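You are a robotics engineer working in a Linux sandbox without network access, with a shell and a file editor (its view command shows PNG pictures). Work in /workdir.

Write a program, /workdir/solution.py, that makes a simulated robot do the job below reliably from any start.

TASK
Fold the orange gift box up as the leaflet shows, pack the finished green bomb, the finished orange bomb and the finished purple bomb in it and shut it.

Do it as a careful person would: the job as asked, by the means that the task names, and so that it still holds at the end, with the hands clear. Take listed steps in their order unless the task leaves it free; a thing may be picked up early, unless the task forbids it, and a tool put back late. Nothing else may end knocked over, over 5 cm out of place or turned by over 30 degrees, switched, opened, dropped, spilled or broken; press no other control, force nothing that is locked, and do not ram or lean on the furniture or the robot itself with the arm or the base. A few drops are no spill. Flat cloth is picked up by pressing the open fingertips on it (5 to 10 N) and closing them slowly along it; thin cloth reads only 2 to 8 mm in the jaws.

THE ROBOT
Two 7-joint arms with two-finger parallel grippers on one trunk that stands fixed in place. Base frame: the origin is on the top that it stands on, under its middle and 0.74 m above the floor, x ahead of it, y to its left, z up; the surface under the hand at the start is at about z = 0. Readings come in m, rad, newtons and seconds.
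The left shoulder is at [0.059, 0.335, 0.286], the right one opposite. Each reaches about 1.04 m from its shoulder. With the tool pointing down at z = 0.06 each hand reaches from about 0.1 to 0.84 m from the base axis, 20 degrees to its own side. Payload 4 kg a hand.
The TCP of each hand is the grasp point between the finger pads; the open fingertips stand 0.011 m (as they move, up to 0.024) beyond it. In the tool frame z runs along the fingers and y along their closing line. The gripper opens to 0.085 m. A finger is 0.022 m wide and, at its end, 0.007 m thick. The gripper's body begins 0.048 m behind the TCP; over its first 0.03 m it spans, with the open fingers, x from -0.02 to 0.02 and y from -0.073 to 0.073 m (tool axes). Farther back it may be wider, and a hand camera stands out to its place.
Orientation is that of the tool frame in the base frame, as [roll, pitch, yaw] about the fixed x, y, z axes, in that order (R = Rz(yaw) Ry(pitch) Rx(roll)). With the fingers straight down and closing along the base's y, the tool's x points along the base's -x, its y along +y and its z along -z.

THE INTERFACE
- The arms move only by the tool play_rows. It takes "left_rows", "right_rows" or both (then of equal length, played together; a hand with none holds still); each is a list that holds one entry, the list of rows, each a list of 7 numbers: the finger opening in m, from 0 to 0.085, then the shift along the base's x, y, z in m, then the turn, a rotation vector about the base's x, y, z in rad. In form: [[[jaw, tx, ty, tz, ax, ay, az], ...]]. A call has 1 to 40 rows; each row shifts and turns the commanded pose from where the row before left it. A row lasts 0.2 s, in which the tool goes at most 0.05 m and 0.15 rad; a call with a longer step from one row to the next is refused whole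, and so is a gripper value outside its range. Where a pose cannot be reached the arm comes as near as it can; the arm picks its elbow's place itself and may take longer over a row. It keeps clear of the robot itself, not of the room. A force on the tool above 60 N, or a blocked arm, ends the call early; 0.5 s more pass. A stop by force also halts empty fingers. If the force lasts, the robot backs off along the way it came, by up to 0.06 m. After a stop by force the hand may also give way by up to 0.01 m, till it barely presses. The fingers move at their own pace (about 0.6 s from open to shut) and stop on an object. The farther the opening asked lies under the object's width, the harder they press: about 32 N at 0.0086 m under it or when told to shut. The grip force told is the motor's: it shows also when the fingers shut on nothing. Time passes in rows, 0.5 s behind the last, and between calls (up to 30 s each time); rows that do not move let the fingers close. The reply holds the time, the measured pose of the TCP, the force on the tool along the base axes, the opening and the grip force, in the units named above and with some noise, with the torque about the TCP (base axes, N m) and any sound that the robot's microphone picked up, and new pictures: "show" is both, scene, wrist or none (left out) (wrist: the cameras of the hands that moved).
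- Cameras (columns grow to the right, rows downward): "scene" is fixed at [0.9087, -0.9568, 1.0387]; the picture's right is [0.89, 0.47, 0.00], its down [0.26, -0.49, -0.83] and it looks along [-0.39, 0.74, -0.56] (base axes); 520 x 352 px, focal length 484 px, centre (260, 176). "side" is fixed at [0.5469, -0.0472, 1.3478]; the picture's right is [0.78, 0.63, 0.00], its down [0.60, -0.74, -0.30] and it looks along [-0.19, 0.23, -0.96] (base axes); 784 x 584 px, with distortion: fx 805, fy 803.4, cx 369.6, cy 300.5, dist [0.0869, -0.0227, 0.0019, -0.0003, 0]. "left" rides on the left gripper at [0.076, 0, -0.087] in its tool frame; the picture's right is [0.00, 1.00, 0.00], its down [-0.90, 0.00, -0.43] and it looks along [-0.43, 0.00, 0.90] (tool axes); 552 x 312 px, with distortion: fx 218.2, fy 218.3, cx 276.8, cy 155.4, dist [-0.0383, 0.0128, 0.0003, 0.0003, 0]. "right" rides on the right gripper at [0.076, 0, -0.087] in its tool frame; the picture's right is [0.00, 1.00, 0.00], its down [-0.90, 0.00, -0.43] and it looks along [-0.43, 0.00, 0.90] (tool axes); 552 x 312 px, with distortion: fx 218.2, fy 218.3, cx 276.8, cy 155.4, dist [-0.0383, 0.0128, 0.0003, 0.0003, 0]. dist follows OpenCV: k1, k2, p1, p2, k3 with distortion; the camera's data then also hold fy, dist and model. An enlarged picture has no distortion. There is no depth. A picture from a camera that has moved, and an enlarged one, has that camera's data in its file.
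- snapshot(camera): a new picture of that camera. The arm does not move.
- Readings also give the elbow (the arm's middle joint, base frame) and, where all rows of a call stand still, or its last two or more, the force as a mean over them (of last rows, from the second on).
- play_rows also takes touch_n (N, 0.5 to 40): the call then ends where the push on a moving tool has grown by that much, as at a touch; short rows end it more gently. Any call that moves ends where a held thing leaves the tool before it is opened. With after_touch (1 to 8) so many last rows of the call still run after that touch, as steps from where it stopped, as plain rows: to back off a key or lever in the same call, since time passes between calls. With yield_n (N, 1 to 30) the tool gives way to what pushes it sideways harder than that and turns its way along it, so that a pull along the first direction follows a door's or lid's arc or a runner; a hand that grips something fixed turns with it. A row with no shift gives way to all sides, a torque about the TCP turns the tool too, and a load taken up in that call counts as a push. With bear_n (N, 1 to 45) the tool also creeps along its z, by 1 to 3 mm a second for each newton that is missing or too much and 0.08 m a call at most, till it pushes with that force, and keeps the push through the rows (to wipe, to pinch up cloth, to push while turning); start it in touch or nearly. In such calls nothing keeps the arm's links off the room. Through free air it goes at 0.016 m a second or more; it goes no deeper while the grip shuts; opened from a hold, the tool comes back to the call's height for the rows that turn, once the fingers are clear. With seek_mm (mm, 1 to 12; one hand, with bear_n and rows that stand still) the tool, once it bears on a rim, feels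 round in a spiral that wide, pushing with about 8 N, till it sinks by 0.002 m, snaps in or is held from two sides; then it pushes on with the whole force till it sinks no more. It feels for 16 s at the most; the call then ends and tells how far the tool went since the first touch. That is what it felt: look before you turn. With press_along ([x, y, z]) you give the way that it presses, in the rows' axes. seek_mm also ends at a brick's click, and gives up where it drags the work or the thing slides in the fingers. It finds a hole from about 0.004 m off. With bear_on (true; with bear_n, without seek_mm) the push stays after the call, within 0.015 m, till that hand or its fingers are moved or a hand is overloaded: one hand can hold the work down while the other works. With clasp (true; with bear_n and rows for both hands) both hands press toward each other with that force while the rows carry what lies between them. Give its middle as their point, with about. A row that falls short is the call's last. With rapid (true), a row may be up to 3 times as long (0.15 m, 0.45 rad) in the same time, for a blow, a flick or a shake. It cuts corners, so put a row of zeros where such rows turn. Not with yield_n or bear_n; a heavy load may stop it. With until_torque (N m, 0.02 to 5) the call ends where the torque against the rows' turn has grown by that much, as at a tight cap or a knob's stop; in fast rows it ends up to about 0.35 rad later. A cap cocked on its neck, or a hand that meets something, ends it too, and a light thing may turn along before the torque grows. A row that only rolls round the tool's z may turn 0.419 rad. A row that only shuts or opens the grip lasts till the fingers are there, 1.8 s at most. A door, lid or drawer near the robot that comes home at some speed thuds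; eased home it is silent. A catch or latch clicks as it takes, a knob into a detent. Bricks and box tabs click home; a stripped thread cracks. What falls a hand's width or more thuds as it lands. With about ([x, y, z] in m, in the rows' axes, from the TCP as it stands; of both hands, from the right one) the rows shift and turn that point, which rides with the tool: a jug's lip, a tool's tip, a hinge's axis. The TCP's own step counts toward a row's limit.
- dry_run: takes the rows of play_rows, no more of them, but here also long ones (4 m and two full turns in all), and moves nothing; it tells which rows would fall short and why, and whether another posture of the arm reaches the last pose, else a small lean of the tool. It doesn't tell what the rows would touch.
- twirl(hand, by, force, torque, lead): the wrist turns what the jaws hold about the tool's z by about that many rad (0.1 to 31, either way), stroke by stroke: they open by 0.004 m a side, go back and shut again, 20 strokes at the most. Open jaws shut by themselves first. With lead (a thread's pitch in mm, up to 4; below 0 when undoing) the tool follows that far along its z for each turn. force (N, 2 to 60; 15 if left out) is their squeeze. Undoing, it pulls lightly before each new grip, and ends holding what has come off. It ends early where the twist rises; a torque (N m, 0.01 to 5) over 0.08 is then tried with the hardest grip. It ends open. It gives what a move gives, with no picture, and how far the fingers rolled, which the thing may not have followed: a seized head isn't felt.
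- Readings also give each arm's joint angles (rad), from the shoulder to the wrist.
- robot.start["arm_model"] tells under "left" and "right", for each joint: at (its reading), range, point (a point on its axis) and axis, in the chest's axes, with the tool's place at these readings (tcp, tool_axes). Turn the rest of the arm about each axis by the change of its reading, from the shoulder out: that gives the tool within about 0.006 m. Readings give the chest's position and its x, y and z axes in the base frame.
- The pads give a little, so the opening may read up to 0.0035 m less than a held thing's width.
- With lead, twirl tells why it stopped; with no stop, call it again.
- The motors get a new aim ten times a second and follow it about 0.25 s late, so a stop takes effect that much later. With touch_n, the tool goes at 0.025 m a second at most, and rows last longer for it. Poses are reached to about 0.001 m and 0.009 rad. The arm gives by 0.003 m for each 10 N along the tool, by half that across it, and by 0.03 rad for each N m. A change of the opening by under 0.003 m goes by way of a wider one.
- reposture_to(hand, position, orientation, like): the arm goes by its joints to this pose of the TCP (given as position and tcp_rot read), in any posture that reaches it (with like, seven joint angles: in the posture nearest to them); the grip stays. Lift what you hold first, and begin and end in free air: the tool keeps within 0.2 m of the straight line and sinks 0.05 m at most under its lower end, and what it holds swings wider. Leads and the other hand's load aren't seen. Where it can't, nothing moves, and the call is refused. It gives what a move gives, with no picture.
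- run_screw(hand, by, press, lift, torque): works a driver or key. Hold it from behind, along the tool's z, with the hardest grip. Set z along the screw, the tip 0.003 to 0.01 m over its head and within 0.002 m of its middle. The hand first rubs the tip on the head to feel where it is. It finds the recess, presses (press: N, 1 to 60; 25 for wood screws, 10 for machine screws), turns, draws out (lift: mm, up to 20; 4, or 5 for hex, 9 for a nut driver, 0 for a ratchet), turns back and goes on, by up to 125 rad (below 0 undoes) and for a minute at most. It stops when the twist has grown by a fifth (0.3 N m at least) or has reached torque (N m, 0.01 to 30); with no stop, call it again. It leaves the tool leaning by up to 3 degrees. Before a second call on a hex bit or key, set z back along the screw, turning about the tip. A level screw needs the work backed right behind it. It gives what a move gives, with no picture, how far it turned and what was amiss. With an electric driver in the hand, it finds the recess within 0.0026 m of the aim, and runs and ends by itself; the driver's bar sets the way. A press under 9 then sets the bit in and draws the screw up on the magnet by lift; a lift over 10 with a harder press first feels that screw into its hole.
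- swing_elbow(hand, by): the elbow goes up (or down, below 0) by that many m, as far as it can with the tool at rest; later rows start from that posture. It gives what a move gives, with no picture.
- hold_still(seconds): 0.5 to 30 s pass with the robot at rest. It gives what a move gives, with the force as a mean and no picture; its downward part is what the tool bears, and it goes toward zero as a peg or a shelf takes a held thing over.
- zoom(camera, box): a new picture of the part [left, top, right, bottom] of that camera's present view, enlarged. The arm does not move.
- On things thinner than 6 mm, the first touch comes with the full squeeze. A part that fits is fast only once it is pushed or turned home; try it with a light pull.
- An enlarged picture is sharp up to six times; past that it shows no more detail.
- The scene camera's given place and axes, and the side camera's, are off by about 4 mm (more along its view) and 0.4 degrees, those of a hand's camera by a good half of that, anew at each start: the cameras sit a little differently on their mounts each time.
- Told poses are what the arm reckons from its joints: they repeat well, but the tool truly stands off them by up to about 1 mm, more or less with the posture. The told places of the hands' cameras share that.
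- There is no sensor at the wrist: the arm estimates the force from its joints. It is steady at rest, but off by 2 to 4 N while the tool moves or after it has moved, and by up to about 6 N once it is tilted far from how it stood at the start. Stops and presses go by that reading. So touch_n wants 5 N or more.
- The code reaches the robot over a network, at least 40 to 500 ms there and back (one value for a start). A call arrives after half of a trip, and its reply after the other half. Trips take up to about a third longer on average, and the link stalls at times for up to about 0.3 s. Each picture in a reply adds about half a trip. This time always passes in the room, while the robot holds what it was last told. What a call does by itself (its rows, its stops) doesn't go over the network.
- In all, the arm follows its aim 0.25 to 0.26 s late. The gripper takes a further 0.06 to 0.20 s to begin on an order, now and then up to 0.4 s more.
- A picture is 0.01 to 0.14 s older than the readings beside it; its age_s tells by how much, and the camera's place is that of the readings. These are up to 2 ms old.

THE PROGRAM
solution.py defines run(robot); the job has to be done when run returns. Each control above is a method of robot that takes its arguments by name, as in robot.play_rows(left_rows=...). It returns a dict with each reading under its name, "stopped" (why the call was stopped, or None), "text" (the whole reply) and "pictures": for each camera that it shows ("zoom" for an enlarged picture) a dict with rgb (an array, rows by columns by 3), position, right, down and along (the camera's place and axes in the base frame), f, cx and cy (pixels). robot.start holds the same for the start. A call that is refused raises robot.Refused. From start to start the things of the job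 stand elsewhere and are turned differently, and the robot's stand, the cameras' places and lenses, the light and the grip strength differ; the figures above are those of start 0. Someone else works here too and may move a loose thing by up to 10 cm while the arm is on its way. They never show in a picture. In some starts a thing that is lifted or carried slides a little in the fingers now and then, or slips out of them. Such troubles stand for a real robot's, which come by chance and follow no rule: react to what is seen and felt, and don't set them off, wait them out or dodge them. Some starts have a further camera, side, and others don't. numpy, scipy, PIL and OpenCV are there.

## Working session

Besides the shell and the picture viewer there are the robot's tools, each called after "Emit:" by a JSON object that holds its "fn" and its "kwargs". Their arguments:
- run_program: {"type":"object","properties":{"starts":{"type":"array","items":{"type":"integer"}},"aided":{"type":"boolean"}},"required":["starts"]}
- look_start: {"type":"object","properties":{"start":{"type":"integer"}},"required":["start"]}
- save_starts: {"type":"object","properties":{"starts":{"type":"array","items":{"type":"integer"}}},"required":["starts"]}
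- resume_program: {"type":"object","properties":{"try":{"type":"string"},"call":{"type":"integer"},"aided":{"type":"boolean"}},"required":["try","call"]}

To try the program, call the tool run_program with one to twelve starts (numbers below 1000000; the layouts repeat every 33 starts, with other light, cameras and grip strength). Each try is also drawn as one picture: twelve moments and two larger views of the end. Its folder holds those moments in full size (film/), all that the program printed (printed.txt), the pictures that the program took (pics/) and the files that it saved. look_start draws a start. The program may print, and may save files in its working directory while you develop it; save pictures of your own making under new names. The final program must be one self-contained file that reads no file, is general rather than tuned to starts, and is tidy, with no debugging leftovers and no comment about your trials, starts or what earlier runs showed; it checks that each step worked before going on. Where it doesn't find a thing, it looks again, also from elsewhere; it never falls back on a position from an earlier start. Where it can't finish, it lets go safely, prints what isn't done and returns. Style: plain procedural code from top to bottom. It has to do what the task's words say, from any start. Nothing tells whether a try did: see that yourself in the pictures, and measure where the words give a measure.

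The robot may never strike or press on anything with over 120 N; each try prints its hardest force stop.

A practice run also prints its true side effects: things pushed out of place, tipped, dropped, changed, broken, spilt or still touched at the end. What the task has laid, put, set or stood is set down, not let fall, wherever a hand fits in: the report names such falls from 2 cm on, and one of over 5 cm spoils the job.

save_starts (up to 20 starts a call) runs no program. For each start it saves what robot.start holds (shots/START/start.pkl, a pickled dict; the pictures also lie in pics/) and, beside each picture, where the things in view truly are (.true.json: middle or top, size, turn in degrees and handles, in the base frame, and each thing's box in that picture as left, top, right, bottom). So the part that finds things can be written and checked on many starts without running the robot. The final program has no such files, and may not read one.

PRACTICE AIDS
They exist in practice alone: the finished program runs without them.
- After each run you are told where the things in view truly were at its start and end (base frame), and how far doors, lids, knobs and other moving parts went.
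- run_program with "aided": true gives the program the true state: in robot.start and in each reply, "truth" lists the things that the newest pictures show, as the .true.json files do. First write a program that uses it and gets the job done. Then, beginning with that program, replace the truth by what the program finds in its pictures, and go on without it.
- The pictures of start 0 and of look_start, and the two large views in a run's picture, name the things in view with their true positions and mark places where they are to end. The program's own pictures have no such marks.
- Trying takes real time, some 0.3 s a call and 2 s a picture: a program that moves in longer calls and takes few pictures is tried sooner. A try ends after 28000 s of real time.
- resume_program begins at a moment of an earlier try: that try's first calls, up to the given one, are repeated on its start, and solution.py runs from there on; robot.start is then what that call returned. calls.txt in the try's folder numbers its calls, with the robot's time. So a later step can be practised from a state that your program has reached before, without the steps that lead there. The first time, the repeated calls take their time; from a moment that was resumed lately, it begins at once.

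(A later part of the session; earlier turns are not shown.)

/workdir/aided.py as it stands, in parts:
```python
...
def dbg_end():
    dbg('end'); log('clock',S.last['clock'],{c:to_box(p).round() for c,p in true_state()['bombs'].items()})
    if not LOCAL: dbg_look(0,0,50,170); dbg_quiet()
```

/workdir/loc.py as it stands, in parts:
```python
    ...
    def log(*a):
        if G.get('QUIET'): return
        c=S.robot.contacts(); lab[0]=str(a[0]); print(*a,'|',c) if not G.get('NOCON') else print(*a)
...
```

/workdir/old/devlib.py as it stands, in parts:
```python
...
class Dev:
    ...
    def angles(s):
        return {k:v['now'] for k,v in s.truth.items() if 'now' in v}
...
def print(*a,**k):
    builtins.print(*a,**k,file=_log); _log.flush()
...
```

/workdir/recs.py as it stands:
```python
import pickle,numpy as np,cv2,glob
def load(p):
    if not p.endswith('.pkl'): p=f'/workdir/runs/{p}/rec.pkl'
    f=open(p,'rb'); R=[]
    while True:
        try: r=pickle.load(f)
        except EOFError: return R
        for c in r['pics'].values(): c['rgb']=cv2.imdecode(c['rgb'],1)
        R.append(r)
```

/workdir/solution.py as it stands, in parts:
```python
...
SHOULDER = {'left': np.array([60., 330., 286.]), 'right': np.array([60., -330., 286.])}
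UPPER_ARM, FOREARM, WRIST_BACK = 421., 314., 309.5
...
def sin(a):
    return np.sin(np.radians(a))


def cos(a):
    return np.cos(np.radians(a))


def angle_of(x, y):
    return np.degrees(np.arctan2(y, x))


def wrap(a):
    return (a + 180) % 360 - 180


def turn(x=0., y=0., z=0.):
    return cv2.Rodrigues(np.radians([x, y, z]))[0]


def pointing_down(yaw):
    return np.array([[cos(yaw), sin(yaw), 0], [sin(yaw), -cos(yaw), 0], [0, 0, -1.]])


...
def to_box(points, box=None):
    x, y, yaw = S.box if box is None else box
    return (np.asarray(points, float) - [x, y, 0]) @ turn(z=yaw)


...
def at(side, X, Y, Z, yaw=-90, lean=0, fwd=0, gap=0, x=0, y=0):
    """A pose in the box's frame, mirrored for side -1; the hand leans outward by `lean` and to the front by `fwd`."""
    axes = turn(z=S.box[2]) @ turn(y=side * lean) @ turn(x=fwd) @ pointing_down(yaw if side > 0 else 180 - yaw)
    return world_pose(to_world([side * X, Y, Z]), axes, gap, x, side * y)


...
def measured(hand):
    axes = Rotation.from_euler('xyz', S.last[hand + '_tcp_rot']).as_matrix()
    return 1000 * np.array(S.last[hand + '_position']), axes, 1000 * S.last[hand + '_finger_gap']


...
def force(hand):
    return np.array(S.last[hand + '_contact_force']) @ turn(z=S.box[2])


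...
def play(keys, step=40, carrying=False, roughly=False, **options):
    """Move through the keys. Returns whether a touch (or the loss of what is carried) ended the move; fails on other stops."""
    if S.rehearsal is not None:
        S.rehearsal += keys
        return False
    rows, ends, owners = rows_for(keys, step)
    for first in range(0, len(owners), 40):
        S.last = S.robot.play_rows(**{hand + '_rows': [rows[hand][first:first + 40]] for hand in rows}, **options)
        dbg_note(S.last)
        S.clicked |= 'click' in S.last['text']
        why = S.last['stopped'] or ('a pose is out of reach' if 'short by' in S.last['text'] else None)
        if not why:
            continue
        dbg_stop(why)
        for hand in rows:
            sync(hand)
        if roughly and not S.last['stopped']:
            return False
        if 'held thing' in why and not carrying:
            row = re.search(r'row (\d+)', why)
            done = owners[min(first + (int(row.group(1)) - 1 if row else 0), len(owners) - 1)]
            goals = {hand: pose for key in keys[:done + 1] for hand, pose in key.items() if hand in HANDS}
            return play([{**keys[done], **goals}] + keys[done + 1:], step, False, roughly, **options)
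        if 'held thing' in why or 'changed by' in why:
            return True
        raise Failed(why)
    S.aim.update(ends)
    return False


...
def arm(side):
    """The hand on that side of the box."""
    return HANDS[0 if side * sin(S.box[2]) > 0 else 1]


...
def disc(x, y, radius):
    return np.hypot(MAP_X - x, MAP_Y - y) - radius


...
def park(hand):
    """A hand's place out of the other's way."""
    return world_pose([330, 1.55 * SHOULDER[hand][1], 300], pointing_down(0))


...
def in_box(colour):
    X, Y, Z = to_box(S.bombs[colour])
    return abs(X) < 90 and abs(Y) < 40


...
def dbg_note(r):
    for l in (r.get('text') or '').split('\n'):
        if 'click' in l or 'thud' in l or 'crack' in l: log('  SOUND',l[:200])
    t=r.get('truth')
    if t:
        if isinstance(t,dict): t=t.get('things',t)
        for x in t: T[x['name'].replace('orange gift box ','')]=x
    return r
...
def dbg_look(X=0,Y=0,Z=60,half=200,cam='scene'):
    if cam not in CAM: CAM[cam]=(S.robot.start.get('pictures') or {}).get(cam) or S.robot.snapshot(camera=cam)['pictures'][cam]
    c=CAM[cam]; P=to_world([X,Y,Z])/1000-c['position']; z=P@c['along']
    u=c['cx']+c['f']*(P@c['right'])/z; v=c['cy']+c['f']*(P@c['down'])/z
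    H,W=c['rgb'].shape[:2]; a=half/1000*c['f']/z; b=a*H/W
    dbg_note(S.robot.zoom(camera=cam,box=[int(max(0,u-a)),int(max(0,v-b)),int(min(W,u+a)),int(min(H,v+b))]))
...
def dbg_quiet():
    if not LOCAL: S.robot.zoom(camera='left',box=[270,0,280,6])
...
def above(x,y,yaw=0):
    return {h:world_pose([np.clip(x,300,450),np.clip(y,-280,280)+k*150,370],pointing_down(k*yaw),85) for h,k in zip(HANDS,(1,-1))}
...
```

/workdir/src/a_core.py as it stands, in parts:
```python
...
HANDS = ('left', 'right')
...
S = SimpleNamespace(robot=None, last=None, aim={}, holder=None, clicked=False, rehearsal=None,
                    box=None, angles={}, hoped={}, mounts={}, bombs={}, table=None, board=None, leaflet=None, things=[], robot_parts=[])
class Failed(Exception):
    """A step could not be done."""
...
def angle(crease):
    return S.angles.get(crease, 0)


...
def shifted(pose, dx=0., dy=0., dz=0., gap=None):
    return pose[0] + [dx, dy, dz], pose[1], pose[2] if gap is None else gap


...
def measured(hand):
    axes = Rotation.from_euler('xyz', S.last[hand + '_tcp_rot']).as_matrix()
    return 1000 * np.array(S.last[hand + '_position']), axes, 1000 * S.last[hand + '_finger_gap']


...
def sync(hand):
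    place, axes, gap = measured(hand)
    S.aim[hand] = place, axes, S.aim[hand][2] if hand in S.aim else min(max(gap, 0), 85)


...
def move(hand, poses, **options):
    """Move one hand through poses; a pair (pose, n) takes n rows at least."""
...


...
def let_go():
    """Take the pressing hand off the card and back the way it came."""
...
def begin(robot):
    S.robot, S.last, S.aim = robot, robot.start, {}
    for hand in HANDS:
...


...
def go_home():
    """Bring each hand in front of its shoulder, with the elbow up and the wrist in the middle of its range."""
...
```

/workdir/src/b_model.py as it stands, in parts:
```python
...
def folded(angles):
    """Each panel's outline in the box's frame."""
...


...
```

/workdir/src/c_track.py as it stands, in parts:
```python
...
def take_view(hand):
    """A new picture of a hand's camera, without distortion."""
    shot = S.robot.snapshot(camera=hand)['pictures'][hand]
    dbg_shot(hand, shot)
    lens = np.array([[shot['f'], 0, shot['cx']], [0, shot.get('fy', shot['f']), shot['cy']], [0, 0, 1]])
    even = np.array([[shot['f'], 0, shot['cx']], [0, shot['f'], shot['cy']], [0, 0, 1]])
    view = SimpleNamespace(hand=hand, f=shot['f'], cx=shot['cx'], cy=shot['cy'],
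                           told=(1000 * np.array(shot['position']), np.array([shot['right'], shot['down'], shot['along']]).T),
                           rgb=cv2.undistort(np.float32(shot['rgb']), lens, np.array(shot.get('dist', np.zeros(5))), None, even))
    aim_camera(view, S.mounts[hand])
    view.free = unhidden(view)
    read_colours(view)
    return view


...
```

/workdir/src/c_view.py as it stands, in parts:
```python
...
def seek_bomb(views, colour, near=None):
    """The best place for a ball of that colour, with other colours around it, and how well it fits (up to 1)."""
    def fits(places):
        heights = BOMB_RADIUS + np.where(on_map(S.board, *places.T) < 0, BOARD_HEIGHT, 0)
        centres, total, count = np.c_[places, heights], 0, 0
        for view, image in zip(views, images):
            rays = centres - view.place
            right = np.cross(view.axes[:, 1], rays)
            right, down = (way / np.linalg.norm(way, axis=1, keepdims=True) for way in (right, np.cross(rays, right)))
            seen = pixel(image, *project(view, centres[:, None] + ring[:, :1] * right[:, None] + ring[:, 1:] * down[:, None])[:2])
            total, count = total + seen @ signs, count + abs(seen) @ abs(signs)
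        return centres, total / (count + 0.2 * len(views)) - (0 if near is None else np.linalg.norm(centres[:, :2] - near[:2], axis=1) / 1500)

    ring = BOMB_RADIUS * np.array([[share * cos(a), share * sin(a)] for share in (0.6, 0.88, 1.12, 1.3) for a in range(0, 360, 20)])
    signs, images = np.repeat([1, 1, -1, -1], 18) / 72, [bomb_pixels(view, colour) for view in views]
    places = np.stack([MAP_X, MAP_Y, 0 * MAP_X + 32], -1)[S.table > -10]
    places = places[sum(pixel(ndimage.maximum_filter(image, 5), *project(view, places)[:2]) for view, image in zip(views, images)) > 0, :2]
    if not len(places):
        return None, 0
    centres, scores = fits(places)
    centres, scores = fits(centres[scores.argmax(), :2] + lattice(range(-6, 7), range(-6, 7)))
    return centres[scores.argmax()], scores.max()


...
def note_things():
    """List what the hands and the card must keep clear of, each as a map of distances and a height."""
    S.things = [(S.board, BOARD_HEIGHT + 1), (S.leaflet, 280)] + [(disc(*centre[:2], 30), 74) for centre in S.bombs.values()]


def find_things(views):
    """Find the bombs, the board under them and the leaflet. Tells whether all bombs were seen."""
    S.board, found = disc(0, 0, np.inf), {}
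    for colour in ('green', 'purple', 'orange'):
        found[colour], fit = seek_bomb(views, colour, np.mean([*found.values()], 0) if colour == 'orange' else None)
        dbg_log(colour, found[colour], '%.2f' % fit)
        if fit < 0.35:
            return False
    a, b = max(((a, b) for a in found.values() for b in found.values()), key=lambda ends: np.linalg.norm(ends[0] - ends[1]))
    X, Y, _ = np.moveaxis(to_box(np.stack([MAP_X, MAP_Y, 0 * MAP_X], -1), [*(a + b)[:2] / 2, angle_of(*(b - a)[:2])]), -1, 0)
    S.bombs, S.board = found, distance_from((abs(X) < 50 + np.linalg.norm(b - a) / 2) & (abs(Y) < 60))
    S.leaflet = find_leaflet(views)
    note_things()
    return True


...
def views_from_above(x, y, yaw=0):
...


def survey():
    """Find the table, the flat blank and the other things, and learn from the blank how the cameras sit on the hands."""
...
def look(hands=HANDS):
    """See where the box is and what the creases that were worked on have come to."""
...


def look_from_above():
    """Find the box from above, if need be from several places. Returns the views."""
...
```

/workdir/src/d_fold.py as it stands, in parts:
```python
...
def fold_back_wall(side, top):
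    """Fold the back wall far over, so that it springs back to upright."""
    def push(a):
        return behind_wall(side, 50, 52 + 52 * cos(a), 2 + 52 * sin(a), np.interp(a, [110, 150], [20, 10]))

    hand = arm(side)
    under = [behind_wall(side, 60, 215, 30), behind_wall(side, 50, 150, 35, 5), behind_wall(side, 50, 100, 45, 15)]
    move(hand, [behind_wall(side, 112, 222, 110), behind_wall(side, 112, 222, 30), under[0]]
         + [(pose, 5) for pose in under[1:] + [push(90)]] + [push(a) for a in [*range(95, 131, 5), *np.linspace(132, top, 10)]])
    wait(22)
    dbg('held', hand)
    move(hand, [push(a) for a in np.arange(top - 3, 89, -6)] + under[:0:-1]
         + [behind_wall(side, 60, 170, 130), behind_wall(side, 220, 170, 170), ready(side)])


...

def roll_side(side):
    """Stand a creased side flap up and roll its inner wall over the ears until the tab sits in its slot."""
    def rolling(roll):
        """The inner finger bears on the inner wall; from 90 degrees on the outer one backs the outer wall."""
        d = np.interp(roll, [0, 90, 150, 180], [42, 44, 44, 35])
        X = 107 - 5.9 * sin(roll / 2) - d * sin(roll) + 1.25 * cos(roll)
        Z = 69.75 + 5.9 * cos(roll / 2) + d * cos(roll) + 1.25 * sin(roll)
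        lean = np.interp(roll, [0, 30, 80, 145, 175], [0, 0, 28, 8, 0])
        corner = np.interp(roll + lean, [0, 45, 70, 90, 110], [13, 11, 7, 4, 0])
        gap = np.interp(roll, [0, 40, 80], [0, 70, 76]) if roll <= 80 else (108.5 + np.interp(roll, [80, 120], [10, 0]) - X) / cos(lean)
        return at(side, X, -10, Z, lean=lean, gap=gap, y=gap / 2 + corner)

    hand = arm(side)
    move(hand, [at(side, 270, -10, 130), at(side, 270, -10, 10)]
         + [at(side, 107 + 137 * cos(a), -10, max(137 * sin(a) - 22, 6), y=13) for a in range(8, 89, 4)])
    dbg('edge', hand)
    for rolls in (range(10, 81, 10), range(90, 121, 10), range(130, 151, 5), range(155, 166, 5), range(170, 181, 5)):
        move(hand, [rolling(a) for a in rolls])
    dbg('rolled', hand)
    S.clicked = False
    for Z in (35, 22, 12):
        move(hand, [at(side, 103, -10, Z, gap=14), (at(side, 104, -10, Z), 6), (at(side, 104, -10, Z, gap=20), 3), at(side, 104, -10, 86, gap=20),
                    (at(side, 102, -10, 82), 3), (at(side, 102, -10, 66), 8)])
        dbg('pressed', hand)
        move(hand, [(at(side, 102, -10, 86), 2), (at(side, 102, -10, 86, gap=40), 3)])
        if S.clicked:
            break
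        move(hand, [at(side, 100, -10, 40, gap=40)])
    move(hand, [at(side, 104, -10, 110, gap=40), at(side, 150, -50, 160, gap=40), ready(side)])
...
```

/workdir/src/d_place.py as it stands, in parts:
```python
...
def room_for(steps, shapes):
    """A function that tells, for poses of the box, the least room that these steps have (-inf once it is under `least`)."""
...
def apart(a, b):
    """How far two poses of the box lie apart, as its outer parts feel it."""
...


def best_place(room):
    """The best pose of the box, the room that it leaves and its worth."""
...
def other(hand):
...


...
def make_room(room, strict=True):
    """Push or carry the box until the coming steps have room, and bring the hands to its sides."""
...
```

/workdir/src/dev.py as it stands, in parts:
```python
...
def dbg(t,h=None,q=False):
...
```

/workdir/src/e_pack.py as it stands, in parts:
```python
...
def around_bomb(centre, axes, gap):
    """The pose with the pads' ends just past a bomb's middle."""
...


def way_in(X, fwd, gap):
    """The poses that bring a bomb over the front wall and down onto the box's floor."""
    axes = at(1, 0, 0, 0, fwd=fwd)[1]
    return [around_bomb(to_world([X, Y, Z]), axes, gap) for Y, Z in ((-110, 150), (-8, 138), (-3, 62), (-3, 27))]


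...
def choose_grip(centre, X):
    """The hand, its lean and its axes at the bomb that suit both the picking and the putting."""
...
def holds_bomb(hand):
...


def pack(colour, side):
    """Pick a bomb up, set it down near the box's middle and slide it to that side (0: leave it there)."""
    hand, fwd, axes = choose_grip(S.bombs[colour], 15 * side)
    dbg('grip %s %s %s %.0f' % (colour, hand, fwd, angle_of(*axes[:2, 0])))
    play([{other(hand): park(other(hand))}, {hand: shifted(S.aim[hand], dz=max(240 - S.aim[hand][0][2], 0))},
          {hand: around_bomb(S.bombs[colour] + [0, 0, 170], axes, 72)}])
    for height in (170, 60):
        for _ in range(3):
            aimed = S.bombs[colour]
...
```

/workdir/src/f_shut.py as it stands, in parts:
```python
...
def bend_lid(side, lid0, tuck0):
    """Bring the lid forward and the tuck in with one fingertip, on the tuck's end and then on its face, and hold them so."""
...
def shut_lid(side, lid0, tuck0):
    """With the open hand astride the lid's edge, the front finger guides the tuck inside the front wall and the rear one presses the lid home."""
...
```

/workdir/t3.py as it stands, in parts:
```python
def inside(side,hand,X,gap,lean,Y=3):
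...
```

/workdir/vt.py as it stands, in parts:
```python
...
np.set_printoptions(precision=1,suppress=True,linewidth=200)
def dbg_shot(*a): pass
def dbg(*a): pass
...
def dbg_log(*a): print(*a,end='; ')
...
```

```bash
cd /workdir && cat > src/g_main.py <<'EOF'


# ---------------------------------------------------------------- the job

def held(hold, steps, hoped):
    """Hold the box down, see where exactly it lies, do the steps, let go and see whether the creases have come to the hoped angles."""
    before = S.box
    hold[0](*hold[1:])
    S.hoped = {'floor': 0} if angle('floor') > 4 else {}
    look([other(S.holder[0])])
    if apart(before, S.box) > 11:
        raise Failed('the box is no longer where it was')
    S.hoped = hoped
    for step, *arguments in steps:
        step(*arguments)
    let_go()
    look()


def withdraw():
    """Open the fingers a little, take both hands straight up and away."""
    S.holder = None
    for hand in HANDS:
        for _ in range(2):
            sync(hand)
            opened = shifted(S.aim[hand], gap=min(measured(hand)[2] + 12, 85))
            try:
                move(hand, [(opened, 3), shifted(opened, dz=max(290 - opened[0][2], 0))], step=15, roughly=True)
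                break
            except Failed as why:
                dbg_log('withdraw', hand, why)
                continue
    go_home()


def until(done, what, attempt, tries=4):
    """Repeat an attempt, which is told its number, until its result is seen."""
    for number in range(tries):
        if done():
            return
        try:
            attempt(number)
        except Failed as why:
            print(f'Trouble in {what}: {why}')
            dbg('FAILED %s: %s' % (what, why))
            withdraw()
            look_from_above()
        dbg('== ' + what)
    if not done():
        raise Failed(what)


def ears(sides, ends, to):
    return {('ear', side, end): to for side in sides for end in ends}


def raise_walls():
    """Stand the back and the front wall up. Returns the side of the box that the farther arm works on."""
    rooms = {side: room_for([(hold_back_wall, -side), (crease_front_wall, -side, 6), (crease_back_wall, -side), (hold_side_flap, side),
                             (stand_back_wall, side), (fold_back_wall, side, 159), (fold_front_wall, side, 158)],
                            [{}, {'back': 25}, {'back': 60}, {'back': 155, 'lid': -10}]) for side in (1, -1)}
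    side = max(rooms, key=lambda side: best_place(rooms[side])[2])

    def front_crease(number):
        make_room(rooms[side])
        held((hold_back_wall, -side), [(crease_front_wall, -side, 6 + 1.5 * number)], {'front': 19})

    def back_crease(number):
        make_room(rooms[side], False)
        held((hold_back_wall, -side), [(crease_back_wall, -side)], {'front': 22, 'back': 23, 'floor': 23})

    def back_wall(number):
        make_room(rooms[side], False)
        steps = [(stand_back_wall, side)] * int(angle('back') < 50) + [(fold_back_wall, side, 158 + 2 * number)]
        held((hold_side_flap, side), steps, {'back': 92, 'lid': 0, **ears((1, -1), [1], -22)})

    def front_wall(number):
        S.angles['floor'] = 0
        make_room(rooms[side], False)
        held((hold_side_flap, side), [(fold_front_wall, side, 157 + 2 * number)], {'front': 89, **ears((1, -1), [-1], -13)})

    until(lambda: angle('front') > 9, 'creasing the front wall', front_crease, 5)
    until(lambda: angle('back') > 11, 'creasing the back wall', back_crease)
    until(lambda: angle('back') > 86.5, 'standing the back wall up', back_wall)
    until(lambda: angle('front') > 82, 'standing the front wall up', front_wall)
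    return side


def turn_ears_in(side):
    def open_ends():
        return [end for end in (1, -1) if angle(('ear', side, end)) < 78]

    def attempt(number):
        hold, step = (hold_floor, side), (fold_ears, side, {end: 165 + 3 * number for end in open_ends()})
        make_room(room_for([hold, step], [S.angles]))
        held(hold, [step], {'front': 84, 'back': 83, **ears([side], (1, -1), 93)})

    until(lambda: not open_ends(), 'turning the ears in', attempt)


def make_side_wall(side):
    hold, outer, top, inner = (hold_floor, side, 36, 16, 4), ('outer', side), ('top', side), ('inner', side)
    room = room_for([hold, (crease_side, side, 7), (square_front_wall, side), (square_back_wall, side, 88), (roll_side, side, False)],
                    [S.angles, {**S.angles, outer: 50}])

    def crease(number):
        make_room(room)
        held(hold, [(crease_side, side, 7 + 1.5 * number)], {outer: 12, top: 3, inner: 3})

    def walls_square():
        return angle('front') > 85.5 and abs(angle('back') - 88.7) < 2.6

    def square(number):
        make_room(room, False)
        aim = 88.5 + number * (2 if angle('back') < 88.7 else -4)
        held(hold, [(square_front_wall, side)] * int(angle('front') < 87) + [(square_back_wall, side, aim)], {'front': 89, 'back': 89})

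    def rolled():
        return S.clicked and angle(outer) > 80 and angle(top) + angle(inner) > 150

    def roll(number):
        if angle(outer) < 35 and (angle(('outer', -side)) < 80 or not walls_square()):
            for count in range(3):
                square(count)
                if walls_square():
                    break
        make_room(room, False)
        held(hold, [(roll_side, side, angle(outer) > 35)], {outer: 90, top: 84, inner: 95})

    until(lambda: folded(S.angles)[inner][:, 2].max() > 22, 'creasing a side flap', crease, 5)
    until(rolled, 'rolling a side wall', roll, 3)
    S.angles.update({outer: 90, top: 84, inner: 95})


def turn_wing_in(side):
    def attempt(number):
        hold, step = (hold_floor, side, 22, 50), (fold_wing, side, 171 + 2 * number)
        make_room(room_for([hold, step], [S.angles]))
        held(hold, [step], {('wing', side): 100})

    until(lambda: angle(('wing', side)) > 80, 'turning a wing in', attempt)


def bend_tuck(side):
    def attempt(number):
        hold, step = (hold_floor, side, 22, 50), (crease_tuck, side)
        make_room(room_for([hold, step], [S.angles, {**S.angles, 'lid': -58}]))
        held(hold, [step], {'back': 87, 'lid': -24, 'tuck': 45})

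    until(lambda: angle('tuck') > 28, 'creasing the tuck', attempt, 2)


def pack_and_shut():
    rooms = {side: room_for([(reach_in, 1), (reach_in, -1), (bend_lid, side, -28, 45), (shut_lid, side, 25, 68)], [S.angles])
             for side in (1, -1)}
    side = max(rooms, key=lambda side: best_place(rooms[side])[2])
    for colour, place in (('green', 1), ('orange', -1), ('purple', 0)):
        def attempt(number):
            if number == 0 or find_again(colour):
                make_room(rooms[side])
                pack(colour)(place)
            slide_aside(place)

        until(lambda: colour not in S.bombs, f'packing the {colour} bomb', attempt, 6)

    def lid():
        return angle('lid') + angle('back') - 90

    def bend(number):
        make_room(rooms[side])
        S.hoped = {'back': 90, 'lid': 28, 'tuck': 68}
        bend_lid(side, lid(), angle('tuck'))
        look()

    def shut(number):
        until(lambda: lid() > 8 and angle('tuck') > 55, 'bending the lid forward', bend, 3)
        make_room(rooms[side], False)
        S.hoped = {'lid': 90, 'tuck': 88}
        shut_lid(side, lid(), angle('tuck'))
        look()

    until(lambda: lid() > 83, 'shutting the lid', shut)


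def run(robot):
    begin(robot)
    try:
        go_home()
        survey()
        side = raise_walls()
        turn_ears_in(side)
        turn_ears_in(-side)
        make_side_wall(-side)
        make_side_wall(side)
        turn_wing_in(side)
        turn_wing_in(-side)
        bend_tuck(-side)
        pack_and_shut()
        print('The box is folded, packed and shut.')
    except Failed as why:
        print('Not done:', why, 'and all that follows it.')
        withdraw()
    dbg_end()
EOF
```

```text
(no output)
```

```bash
cd /workdir && python3 - <<'EOF'
s=open('src/e_pack.py').read()
a=s.index('def pack(colour, side):')
s=s[:a]+'''def in_box(centre):
    X, Y, _ = to_box(centre)
    return abs(X) < 100 and abs(Y) < 48


def find_again(colour):
    """Look for a bomb from above. One that was let go over the box and is not seen anywhere else lies in it."""
    last = S.bombs[colour]
    for x, y in [(last[0] + 60, last[1])] + [(440, 0), (300, 280), (300, -280)] * (not in_box(last)):
        centre, fit = seek_bomb(views_from_above(x, y), colour, last)
        dbg_bomb(colour, centre, fit)
        if fit > 0.35:
            S.bombs[colour] = centre
            break
    else:
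        if not in_box(last):
            raise Failed(f'the {colour} bomb is not to be seen')
    note_things()


def pick_up(colour, hand, axes):
    """Home in on a bomb, close on it gently and lift it. Returns the pose in which it was gripped."""
    for height in (170, 60):
        for _ in range(3):
            aimed = S.bombs[colour]
            move(hand, [around_bomb(aimed + [0, 0, height], axes, 72)])
            centre, fit = seek_bomb([take_view(hand)], colour, aimed)
            dbg_bomb(colour, centre, fit)
            if fit < 0.35:
                raise Failed(f'the {colour} bomb is no longer where it was')
            S.bombs[colour] = centre
            if np.linalg.norm(centre - aimed) < 10:
                break
    move(hand, [around_bomb(centre + [0, 0, 45], axes, 72), (around_bomb(centre, axes, 72), 5), (around_bomb(centre, axes, 56), 3)])
    for gap in (52, 48, 45):
        move(hand, [(shifted(S.aim[hand], gap=gap), 4)])
        dbg('closed %s' % S.last[hand + '_grip_force'], hand)
        if S.last[hand + '_grip_force'] > 3:
            break
    gripped = S.aim[hand]
    if not holds_bomb(hand) or move(hand, [(shifted(gripped, dz=15), 3), shifted(gripped, dz=115)], carrying=True):
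        raise Failed(f'the {colour} bomb was not picked up')
    return gripped


def put_in(colour, hand, fwd, X, gripped):
    """Carry the held bomb over the box, look at the box once more and set the bomb down in it; if that cannot be done, put it back."""
    def carry_to(poses, step):
        lost = move(hand, poses, step=step, carrying=True) or not holds_bomb(hand)
        S.bombs[colour] = measured(hand)[0]
        if lost:
            raise Failed(f'the {colour} bomb slipped')

    gap = gripped[2]
    try:
        carry_to(way_in(X, fwd, gap)[:2], 30)
        look([hand])
        path = way_in(X, fwd, gap)
        carry_to([path[2], path[3], (path[4], 6)], 25)
    except Failed:
        if holds_bomb(hand):
            carry_to([shifted(S.aim[hand], dz=200 - S.aim[hand][0][2]), shifted(gripped, dz=115), shifted(gripped, dz=15), (gripped, 3)], 25)
        raise
    dbg('down', hand)
    move(hand, [(shifted(path[4], gap=gap + 6), 3), shifted(path[2], gap=gap + 6)])


def pack(colour, side):
    """Set a bomb down near the box's middle, slide it to that side (0: leave it there) and see that it is inside."""
    def finger(X, Z):
        return at(side, X, 0, Z, fwd=fwd, y=-7)

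    hand, fwd, axes = choose_grip(S.bombs[colour], 15 * side)
    dbg('grip %s %s %s %.0f' % (colour, hand, fwd, angle_of(*axes[:2, 0])))
    play([{other(hand): park(other(hand))}, {hand: shifted(S.aim[hand], dz=max(240 - S.aim[hand][0][2], 0))}])
    if not in_box(S.bombs[colour]):
        put_in(colour, hand, fwd, 15 * side, pick_up(colour, hand, axes))
    if side:
        move(hand, [finger(-25, 135), finger(-25, 17), (finger(31, 17), 10), finger(20, 17), finger(0, 135)])
    move(hand, [way_in(0, fwd, 0)[1]])
    find_again(colour)
    if in_box(S.bombs[colour]):
        del S.bombs[colour]
'''
s=s.replace("for Y, Z in ((-110, 150), (-8, 138), (-3, 62), (-3, 27))]","for Y, Z in ((-110, 170), (-45, 205), (-8, 138), (-3, 62), (-3, 27))]")
open('src/e_pack.py','w').write(s)

s=open('src/g_main.py').read()
s=s.replace('''            if number == 0 or find_again(colour):
                make_room(rooms[side])
                pack(colour)(place)
            slide_aside(place)
''','''            if number:
                find_again(colour)
            if not in_box(S.bombs[colour]):
                make_room(rooms[side])
            pack(colour, place)
''')
open('src/g_main.py','w').write(s)

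s=open('src/c_view.py').read()
s=s.replace("[(disc(*centre[:2], 30), 74) for centre in S.bombs.values()]","[(disc(*centre[:2], 30), 74) for centre in S.bombs.values() if not in_box(centre)]")
s=s.replace("[S.table > -10]","[(S.table > -10) & (S.leaflet > -20)]")
s=s.replace("    S.board, found = disc(0, 0, np.inf), {}\n","    S.board, S.leaflet, found = disc(0, 0, np.inf), disc(0, 0, -1000), {}\n")
open('src/c_view.py','w').write(s)

s=open('src/d_fold.py').read()
s=s.replace('''def roll_side(side):
    """Stand a creased side flap up and roll its inner wall over the ears until the tab sits in its slot."""
    def rolling(roll):''','''def roll_side(side, sprung):
    """Stand a creased side flap up (or catch one that has sprung out again) and roll its inner wall over the ears until the tab clicks home."""
    def rolling(roll, out=0, up=0):''')
s=s.replace("return at(side, X, -10, Z, lean=lean, gap=gap, y=gap / 2 + corner)","return at(side, X + out, -10, Z + up, lean=lean, gap=gap, y=gap / 2 + corner)")
a=s.index("    hand = arm(side)\n    move(hand, [at(side, 270, -10, 130)"); b=s.index("    for Z in (35, 22, 12):")
s=s[:a]+'''    hand, S.clicked = arm(side), False
    if sprung:
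        move(hand, [rolling(90, 70, 90), rolling(90, 70, 3), (rolling(90, 0, 5), 10)])
    else:
        move(hand, [at(side, 270, -10, 130), at(side, 270, -10, 10)]
             + [at(side, 107 + 137 * cos(a), -10, max(137 * sin(a) - 22, 6), y=13) for a in range(8, 89, 4)])
        dbg('edge', hand)
        move(hand, [rolling(a) for a in range(10, 81, 10)])
    for rolls in (range(90, 121, 10), range(130, 151, 5), range(155, 166, 5), range(170, 181, 5)):
        move(hand, [rolling(a) for a in rolls])
    dbg('rolled', hand)
'''+s[b:]
open('src/d_fold.py','w').write(s)
EOF
cat > watch.py <<'EOF'
# ---- development: compares what is seen with the truth, records pictures
import pickle
TNAMES={'front':'front wall','back':'back wall','lid':'lid','tuck':'tuck flap'}
for _s,_n in((1,'right'),(-1,'left')):
    TNAMES.update({('ear',_s,1):_n+' back ear',('ear',_s,-1):_n+' front ear',('wing',_s):_n+' lid wing',('outer',_s):_n+' outer wall',('top',_s):_n+' wall top',('inner',_s):_n+' inner wall'})
SHOTS=[]
def short(n): return n[:2].upper() if isinstance(n,str) else n[0][0].upper()+''.join('+' if k>0 else '-' for k in n[1:])
def true_state():
    if 'orange gift box' not in T: return None
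    t=T['orange gift box']
    return dict(box=np.array([t['centre'][0]*1000,t['centre'][1]*1000,t['yaw']],float),tilt=t['tilt'],angles={k:T[n]['now'] for k,n in TNAMES.items() if n in T},
        bombs={c:1000*np.array(T[f'finished {c} bomb']['centre']) for c in('green','orange','purple') if f'finished {c} bomb' in T})
def dbg_log(*a): log(' ',*a)
def dbg_snap(r): return dbg_note(r)
def dbg_shot(hand,shot):
    p=dict(shot); p['rgb']=cv2.imencode('.png',np.asarray(p['rgb']))[1]
    with open('shots.pkl','ab') as f: pickle.dump(dict(hand=hand,pic=p,last={k:v for k,v in S.last.items() if k not in('pictures','truth')},truth=true_state(),
        box=S.box,angles=dict(S.angles),hoped=dict(S.hoped),mounts=dict(S.mounts),bombs=dict(S.bombs),holder=bool(S.holder)),f)
    SHOTS.append(hand)
def dbg_seen(tag,met,hoped=()):
    t=true_state(); s=f'  #{len(SHOTS)} {tag} {met:.2f} t={S.last["clock"]:.0f}'
    if t:
        e=S.box-t['box']-[*(turn(z=t['box'][2])@[0,-51*(1-cos(t['tilt'])),0])[:2],0]; e[2]=wrap(e[2]); ta={**t['angles'],'floor':t['tilt']}
        s+=f' err{e} '+' '.join('%s=%.0f/%.0f'%(short(k),angle(k),ta.get(k,np.nan)) for k in hoped)
    else: s+=f' {S.box} '+' '.join('%s=%.0f'%(short(k),angle(k)) for k in hoped)
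    if tag=='survey': s+=str([np.r_[m[:3],10*m[3:]] for m in S.mounts.values()]).replace('array','')
    log(s)
def dbg_bomb(colour,centre,fit):
    t=true_state(); log(f'  #{len(SHOTS)} bomb {colour} {fit:.2f}',centre,'err',centre-t['bombs'][colour] if t and centre is not None and colour in t['bombs'] else '')
def dbg_end():
    dbg('end'); t=true_state(); log('clock',S.last['clock'],t and {c:to_box(p,t['box']).round() for c,p in t['bombs'].items()})
    if S.box is not None: dbg_look(0,0,50,170); dbg_quiet()
EOF
sed -i "s/    shot = S.robot.snapshot(camera=hand)\['pictures'\]\[hand\]/    shot = dbg_snap(S.robot.snapshot(camera=hand))['pictures'][hand]/" src/c_track.py
sed -i "s/^def dbg_shot(\*a): pass/def dbg_shot(*a): pass\ndef dbg_snap(r): return r/" vt.py
./mk.sh watch.py && python3 -m pyflakes solution.py 2>/dev/null | head; cat loc.py | head -40
```

```text
"""usage: python3 loc.py exp.py  - runs an experiment on the local replica; exp may define SIM=dict(...)"""
import sys,glob,time,sim,numpy as np,cv2
from mont import mont
def load(exp):
    G={}; exec(''.join(open(f).read() for f in sorted(glob.glob('src/[a-y]_*.py'))+['src/dev.py',exp]),G); G['LOCAL']=True
    S=G['S']; ims=[]; labs=[]; G['IMS']=ims,labs; lab=['']
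    def log(*a):
        if G.get('QUIET'): return
        c=S.robot.contacts(); lab[0]=str(a[0]); print(*a,'|',c) if not G.get('NOCON') else print(*a)
    def look(X=0,Y=0,Z=60,half=200,cam=None,az=-60,el=25):
        if not G.get('QUIET'): ims.append(S.robot.draw(G['to_world']([X,Y,Z]),half,S.box[2]+az,el)); labs.append(lab[0])
    G.update(log=log,dbg_look=look,dbg_view=look,dbg_all=lambda:None,dbg_save=lambda n:S.robot.save(n)); return G
if __name__=='__main__':
    G=load(sys.argv[1]); t=time.time()
    try:
        if 'local' in G: G['local'](sim)
        else: G['run'](sim.Robot(**G.get('SIM',{})))
    finally:
        ims,labs=G['IMS']; print('sim %.0fs real %.0fs'%(G['S'].robot.d.time,time.time()-t))
        if ims: mont(ims,'v/b.png',min(5,len(ims)),1,labs)
```

```bash
cd /workdir && cat > mock.py <<'EOF'
"""kinematic dry test of the flow: mock.py RUN (survey from recorded pictures, everything after it as hoped)"""
import sys,pickle,time
from recs import load
exec(open('solution.py').read())
R=load(sys.argv[1])
class Mock:
    class Refused(Exception): pass
    def __init__(s):
        s.p={h:[np.array([.38,k*.33,.32]),pointing_down(0),.085] for h,k in zip(HANDS,(1,-1))}; s.t=0; s.n=0; s.ball={h:False for h in HANDS}; s.start=s.reply(); s.rec=None
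    def reply(s,stopped=None):
        r=dict(stopped=stopped,text='click',clock=s.t)
        for h,(p,ax,g) in s.p.items():
            reach=1000*p-WRIST_BACK*ax[:,2]-SHOULDER[h]; L=np.linalg.norm(reach); out=reach/L; up=np.array([0,0,1])-out*out[2]; run=(UPPER_ARM**2-FOREARM**2+L*L)/2/L
            ball=.044<g<.0485
            r.update({h+'_position':p,h+'_tcp_rot':Rotation.from_matrix(ax).as_euler('xyz'),h+'_finger_gap':.05 if ball else g,h+'_grip_force':5*ball,h+'_contact_force':[0,0,0],
                      h+'_elbow':(SHOULDER[h]+run*out+up/np.linalg.norm(up)*np.sqrt(max(UPPER_ARM**2-run**2,0)))/1000})
        return r
    def play_rows(s,touch_n=None,left_rows=None,right_rows=None,**k):
        for h,rows in zip(HANDS,(left_rows,right_rows)):
            for r in (rows or [[]])[0]:
                assert np.linalg.norm(r[1:4])<=.05 and np.linalg.norm(r[4:])<=.15 and 0<=r[0]<=.085,r
                s.p[h]=[s.p[h][0]+r[1:4],Rotation.from_rotvec(r[4:]).as_matrix()@s.p[h][1],r[0]]
        s.t+=.5+.2*len((left_rows or right_rows)[0]); return s.reply('changed by' if touch_n else None)
    def hold_still(s,seconds): s.t+=seconds; return s.reply()
    def reposture_to(s,hand,position,**k): s.p[hand][:2]=np.array(position),pointing_down(0); return s.reply()
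    def snapshot(s,camera):
        s.n+=1; return {'pictures':{camera:R[min((s.n-1)//2,3)]['pics'][camera]}}
    def zoom(s,**k): return {}
def dbg_look(*a): pass
def dbg_shot(*a): SHOTS.append(0)
_survey=survey
def survey():
    _survey()
    global follow,seek_bomb,take_view
    def follow(v,reach=0): S.angles={**S.angles,**S.hoped}; S.hoped={}; log('look',S.last['clock']); return True
    def seek_bomb(v,c,near): return near,(0 if in_box(near) else .7)
    def take_view(h): SHOTS.append(0)
t=time.time(); run(Mock()); print('cpu',time.time()-t,'clock',S.last['clock'],'pictures',len(SHOTS))
EOF
python3 mock.py 057_start46; grep -v look log.txt | cut -c1-100 | head -70
```

```text
The box is folded, packed and shut.
cpu 11.983248233795166 clock 913.2000000000005 pictures 111
  SOUND click
  SOUND click
  SOUND click
  SOUND click
  SOUND click
  SOUND click
  #8 survey 0.98 t=9 [308.6 -43.3 116.9] [([ 0.6, -0.4, -4.5,  0.8,  0.9,  1.2]), ([ 0.9, -1. ,  1.9
  green [307.  407.   37.5] 0.60
  purple [308.  228.   37.5] 0.62
  orange [310.  316.   37.5] 0.66
room -61, 27 at [ 395. -192.   91.]  
  SOUND click
  SOUND click
  SOUND click
pushed to [320.6 -66.1 118.7] r [167 84 130] F[0 0 0] g0 
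  SOUND click
  SOUND click
  SOUND click
  SOUND click
  SOUND click
pushed to [ 382.9 -187.    93.1] r [260 28 130] F[0 0 0] g0 
  SOUND click
  SOUND click
  SOUND click
  SOUND click
  SOUND click
hold l [-36 100 -10] F[0 0 0] g0 
  SOUND click
  SOUND click
touched r [ -40 -138 -6] F[0 0 0] g0 
  SOUND click
  SOUND click
  SOUND click
lifted r [ -40 -138 0] F[0 0 0] g0 
  SOUND click
  SOUND click
  SOUND click
== creasing the front wall  
room 20, 0 at [ 382.9 -187.    93.1]  
  SOUND click
  SOUND click
  SOUND click
  SOUND click
hold l [-36 100 -10] F[0 0 0] g0 
  SOUND click
  SOUND click
  SOUND click
  SOUND click
== creasing the back wall  
room 20, 0 at [ 382.9 -187.    93.1]  
  SOUND click
  SOUND click
  SOUND click
  SOUND click
hold r [-170 -0 -11] F[0 0 0] g72 
  SOUND click
  SOUND click
stood l [112 229 110] F[0 0 0] g0 
  SOUND click
  SOUND click
held l [50 11 20] F[0 0 0] g0 
  SOUND click
  SOUND click
  SOUND click
  SOUND click
== standing the back wall up  
room 20, 0 at [ 382.9 -187.    93.1]  
  SOUND click
  SOUND click
  SOUND click
```

Emit:
{"fn": "run_program", "kwargs": {"starts": [67,68,69,71,75,76,77,81,86,89,93,97], "aided": true}}

```text
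start 67: the program ran to its end; ended at 925 s after 318 calls; force stops 1, the hardest at 69 N; side effects: none; picture: runs/060_start67/film.png
truly, at the start (base frame, m): orange gift box middle [0.263, -0.156, 0.001], turned 58.0 degrees; finished green bomb middle [0.276, 0.148, 0.038], turned 32.0 degrees; orange gift box inside top [0.259, -0.154, 0.003], turned 58.0 degrees; finished orange bomb middle [0.242, 0.231, 0.038], turned 10.0 degrees; finished purple bomb middle [0.208, 0.314, 0.038], turned 27.0 degrees; orange gift box right front ear middle [0.401, -0.092, 0.001], turned to -0.0 degrees (shut 90.0, open 0.0); orange gift box right outer wall middle [0.337, -0.035, 0.001], turned to -0.0 degrees (shut 90.0, open 0.0); orange gift box right wall top middle [0.356, -0.004, 0.001], turned to -0.0 degrees (shut 90.0, open 0.0); orange gift box right inner wall middle [0.375, 0.027, 0.001], turned to -0.0 degrees (shut 90.0, open 0.0); orange gift box front wall middle [0.335, -0.201, 0.001], turned to 0.0 degrees (shut 90.0, open 0.0); orange gift box right back ear middle [0.258, -0.004, 0.001], turned to 0.0 degrees (shut 90.0, open 0.0); gift board middle [0.242, 0.231, 0.006], turned 22.0 degrees; orange gift box back wall middle [0.19, -0.111, 0.001], turned to -0.0 degrees (shut 90.0, open 0.0); orange gift box left front ear middle [0.268, -0.308, 0.001], turned to -0.0 degrees (shut 90.0, open 0.0); orange gift box right lid wing middle [0.183, 0.037, 0.001], turned to 0.0 degrees (shut 90.0, open 0.0); orange gift box left outer wall middle [0.189, -0.277, 0.001], turned to -0.0 degrees (shut 90.0, open 0.0)
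truly, at the end (base frame, m): orange gift box middle [0.373, -0.224, 0.001], turned 93.0 degrees; finished green bomb middle [0.276, 0.148, 0.038], turned 32.0 degrees; orange gift box inside top [0.369, -0.224, 0.003], turned 93.0 degrees; finished orange bomb middle [0.242, 0.231, 0.038], turned 10.0 degrees; finished purple bomb middle [0.208, 0.314, 0.038], turned 27.0 degrees; orange gift box tuck flap middle [0.313, -0.228, 0.2], turned to -3.8 degrees (shut 90.0, open 0.0); orange gift box left lid wing middle [0.324, -0.35, 0.119], turned to -1.1 degrees (shut 90.0, open 0.0); orange gift box lid middle [0.317, -0.227, 0.12], turned to 0.3 degrees (shut 90.0, open 0.0); orange gift box left wall top middle [0.379, -0.328, 0.07], turned to 92.8 degrees (shut 90.0, open 0.0); orange gift box left inner wall middle [0.379, -0.325, 0.036], turned to 86.6 degrees (shut 90.0, open 0.0); orange gift box left outer wall middle [0.379, -0.331, 0.036], turned to 89.6 degrees (shut 90.0, open 0.0); orange gift box left front ear middle [0.411, -0.326, 0.036], turned to 89.4 degrees (shut 90.0, open 0.0); orange gift box left back ear middle [0.349, -0.33, 0.035], turned to 89.4 degrees (shut 90.0, open 0.0); orange gift box back wall middle [0.32, -0.227, 0.036], turned to 87.9 degrees (shut 90.0, open 0.0); orange gift box front wall middle [0.427, -0.221, 0.035], turned to 84.6 degrees (shut 90.0, open 0.0); orange gift box right lid wing middle [0.309, -0.105, 0.119], turned to -1.1 degrees (shut 90.0, open 0.0)
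truly, parts that move: orange gift box right front ear turns from 90 (shut) to 0 (open) degrees: -0 at the start, -27.6 to 161.1 on the way, 91.8 at the end; orange gift box right outer wall turns from 90 (shut) to 0 (open) degrees: -0 at the start, -0 to 90.4 on the way, 12.7 at the end; orange gift box right wall top turns from 90 (shut) to 0 (open) degrees: -0 at the start, -0.1 to 141.7 on the way, 78.5 at the end; orange gift box right inner wall turns from 90 (shut) to 0 (open) degrees: -0 at the start, -31.2 to 70 on the way, 6.6 at the end; orange gift box front wall turns from 90 (shut) to 0 (open) degrees: 0 at the start, 0 to 150.1 on the way, 84.6 at the end; orange gift box right back ear turns from 90 (shut) to 0 (open) degrees: 0 at the start, -39.3 to 160.5 on the way, 94 at the end; orange gift box back wall turns from 90 (shut) to 0 (open) degrees: -0 at the start, -0 to 152.6 on the way, 87.9 at the end; orange gift box left front ear turns from 90 (shut) to 0 (open) degrees: -0 at the start, -27.6 to 161.3 on the way, 89.4 at the end
Trouble in rolling a side wall: stopped in row 2 (left hand): the force on the tool passed its limit at 69 N (the readings are from after the stop); the commanded pose is now the measured one
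Not done: rolling a side wall and all that follows it.

start 68: the program ran to its end; ended at 1035 s after 401 calls; force stops 0; side effects: none; picture: runs/060_start68/film.png
truly, at the start (base frame, m): orange gift box middle [0.229, -0.287, 0.001], turned 95.0 degrees; finished green bomb middle [0.176, 0.159, 0.038], turned -68.0 degrees; orange gift box inside top [0.225, -0.287, 0.003], turned 95.0 degrees; finished orange bomb middle [0.264, 0.177, 0.038], turned -90.0 degrees; finished purple bomb middle [0.352, 0.196, 0.038], turned -73.0 degrees; gift board middle [0.264, 0.177, 0.006], turned -78.0 degrees; orange gift box front wall middle [0.314, -0.28, 0.001], turned to 0.0 degrees (shut 90.0, open 0.0); orange gift box left front ear middle [0.323, -0.406, 0.001], turned to -0.0 degrees (shut 90.0, open 0.0); orange gift box right front ear middle [0.302, -0.154, 0.001], turned to -0.0 degrees (shut 90.0, open 0.0); orange gift box right inner wall middle [0.212, -0.073, 0.001], turned to -0.0 degrees (shut 90.0, open 0.0); orange gift box right wall top middle [0.214, -0.109, 0.001], turned to -0.0 degrees (shut 90.0, open 0.0); orange gift box right outer wall middle [0.217, -0.146, 0.001], turned to -0.0 degrees (shut 90.0, open 0.0); orange gift box left outer wall middle [0.24, -0.428, 0.001], turned to -0.0 degrees (shut 90.0, open 0.0); orange gift box left wall top middle [0.243, -0.465, 0.001], turned to -0.0 degrees (shut 90.0, open 0.0)
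truly, at the end (base frame, m): orange gift box middle [0.36, -0.123, 0.001], turned 100.0 degrees; finished green bomb middle [0.35, -0.058, 0.029], turned -52.0 degrees; orange gift box inside top [0.357, -0.123, 0.003], turned 100.0 degrees; finished orange bomb middle [0.364, -0.188, 0.029], turned -105.0 degrees; finished purple bomb middle [0.359, -0.121, 0.029], turned -68.0 degrees; orange gift box right wall top middle [0.342, -0.02, 0.07], turned to 86.6 degrees (shut 90.0, open 0.0); orange gift box left wall top middle [0.379, -0.226, 0.07], turned to 91.7 degrees (shut 90.0, open 0.0); orange gift box right front ear middle [0.371, -0.015, 0.034], turned to 89.5 degrees (shut 90.0, open 0.0); orange gift box right lid wing middle [0.342, -0.027, 0.042], turned to 89.2 degrees (shut 90.0, open 0.0); orange gift box right outer wall middle [0.342, -0.017, 0.036], turned to 89.6 degrees (shut 90.0, open 0.0); orange gift box left front ear middle [0.407, -0.221, 0.034], turned to 89.5 degrees (shut 90.0, open 0.0); orange gift box left lid wing middle [0.376, -0.217, 0.042], turned to 93.9 degrees (shut 90.0, open 0.0); orange gift box left outer wall middle [0.379, -0.228, 0.036], turned to 89.6 degrees (shut 90.0, open 0.0); orange gift box right inner wall middle [0.343, -0.023, 0.037], turned to 92.8 degrees (shut 90.0, open 0.0); orange gift box left inner wall middle [0.378, -0.222, 0.036], turned to 87.7 degrees (shut 90.0, open 0.0); orange gift box left back ear middle [0.351, -0.23, 0.033], turned to 89.5 degrees (shut 90.0, open 0.0)
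truly, parts that move: orange gift box front wall turns from 90 (shut) to 0 (open) degrees: 0 at the start, 0 to 150.3 on the way, 89.2 at the end; orange gift box left front ear turns from 90 (shut) to 0 (open) degrees: -0 at the start, -27.6 to 160.2 on the way, 89.5 at the end; orange gift box right front ear turns from 90 (shut) to 0 (open) degrees: -0 at the start, -27.6 to 155.5 on the way, 89.5 at the end; orange gift box right inner wall turns from 90 (shut) to 0 (open) degrees: -0 at the start, -0 to 100.1 on the way, 92.8 at the end; orange gift box right wall top turns from 90 (shut) to 0 (open) degrees: -0 at the start, -0.2 to 100.8 on the way, 86.6 at the end; orange gift box right outer wall turns from 90 (shut) to 0 (open) degrees: -0 at the start, -0 to 90.4 on the way, 89.6 at the end; orange gift box left outer wall turns from 90 (shut) to 0 (open) degrees: -0 at the start, -0.1 to 90.4 on the way, 89.6 at the end; orange gift box left wall top turns from 90 (shut) to 0 (open) degrees: -0 at the start, -1.9 to 100.7 on the way, 91.7 at the end
The box is folded, packed and shut.

start 69: the program ran to its end; ended at 828 s after 294 calls; force stops 0; side effects: none; picture: runs/060_start69/film.png
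truly, at the start (base frame, m): orange gift box middle [0.397, -0.177, 0.001], turned 58.0 degrees; finished green bomb middle [0.357, 0.205, 0.038], turned 63.0 degrees; orange gift box inside top [0.394, -0.174, 0.003], turned 58.0 degrees; finished orange bomb middle [0.285, 0.259, 0.038], turned 41.0 degrees; finished purple bomb middle [0.213, 0.314, 0.038], turned 58.0 degrees; orange gift box right outer wall middle [0.473, -0.057, 0.001], turned to -0.0 degrees (shut 90.0, open 0.0); orange gift box right front ear middle [0.536, -0.115, 0.001], turned to -0.0 degrees (shut 90.0, open 0.0); orange gift box right wall top middle [0.493, -0.026, 0.001], turned to -0.0 degrees (shut 90.0, open 0.0); orange gift box right back ear middle [0.394, -0.025, 0.001], turned to 0.0 degrees (shut 90.0, open 0.0); orange gift box front wall middle [0.469, -0.222, 0.001], turned to 0.0 degrees (shut 90.0, open 0.0); orange gift box back wall middle [0.325, -0.131, 0.001], turned to -0.0 degrees (shut 90.0, open 0.0); orange gift box right inner wall middle [0.513, 0.005, 0.001], turned to -0.0 degrees (shut 90.0, open 0.0); gift board middle [0.285, 0.259, 0.006], turned 53.0 degrees; orange gift box right lid wing middle [0.32, 0.018, 0.001], turned to 0.0 degrees (shut 90.0, open 0.0); orange gift box lid middle [0.254, -0.086, 0.001], turned to -0.0 degrees (shut 90.0, open 0.0); orange gift box left front ear middle [0.4, -0.329, 0.001], turned to -0.0 degrees (shut 90.0, open 0.0)
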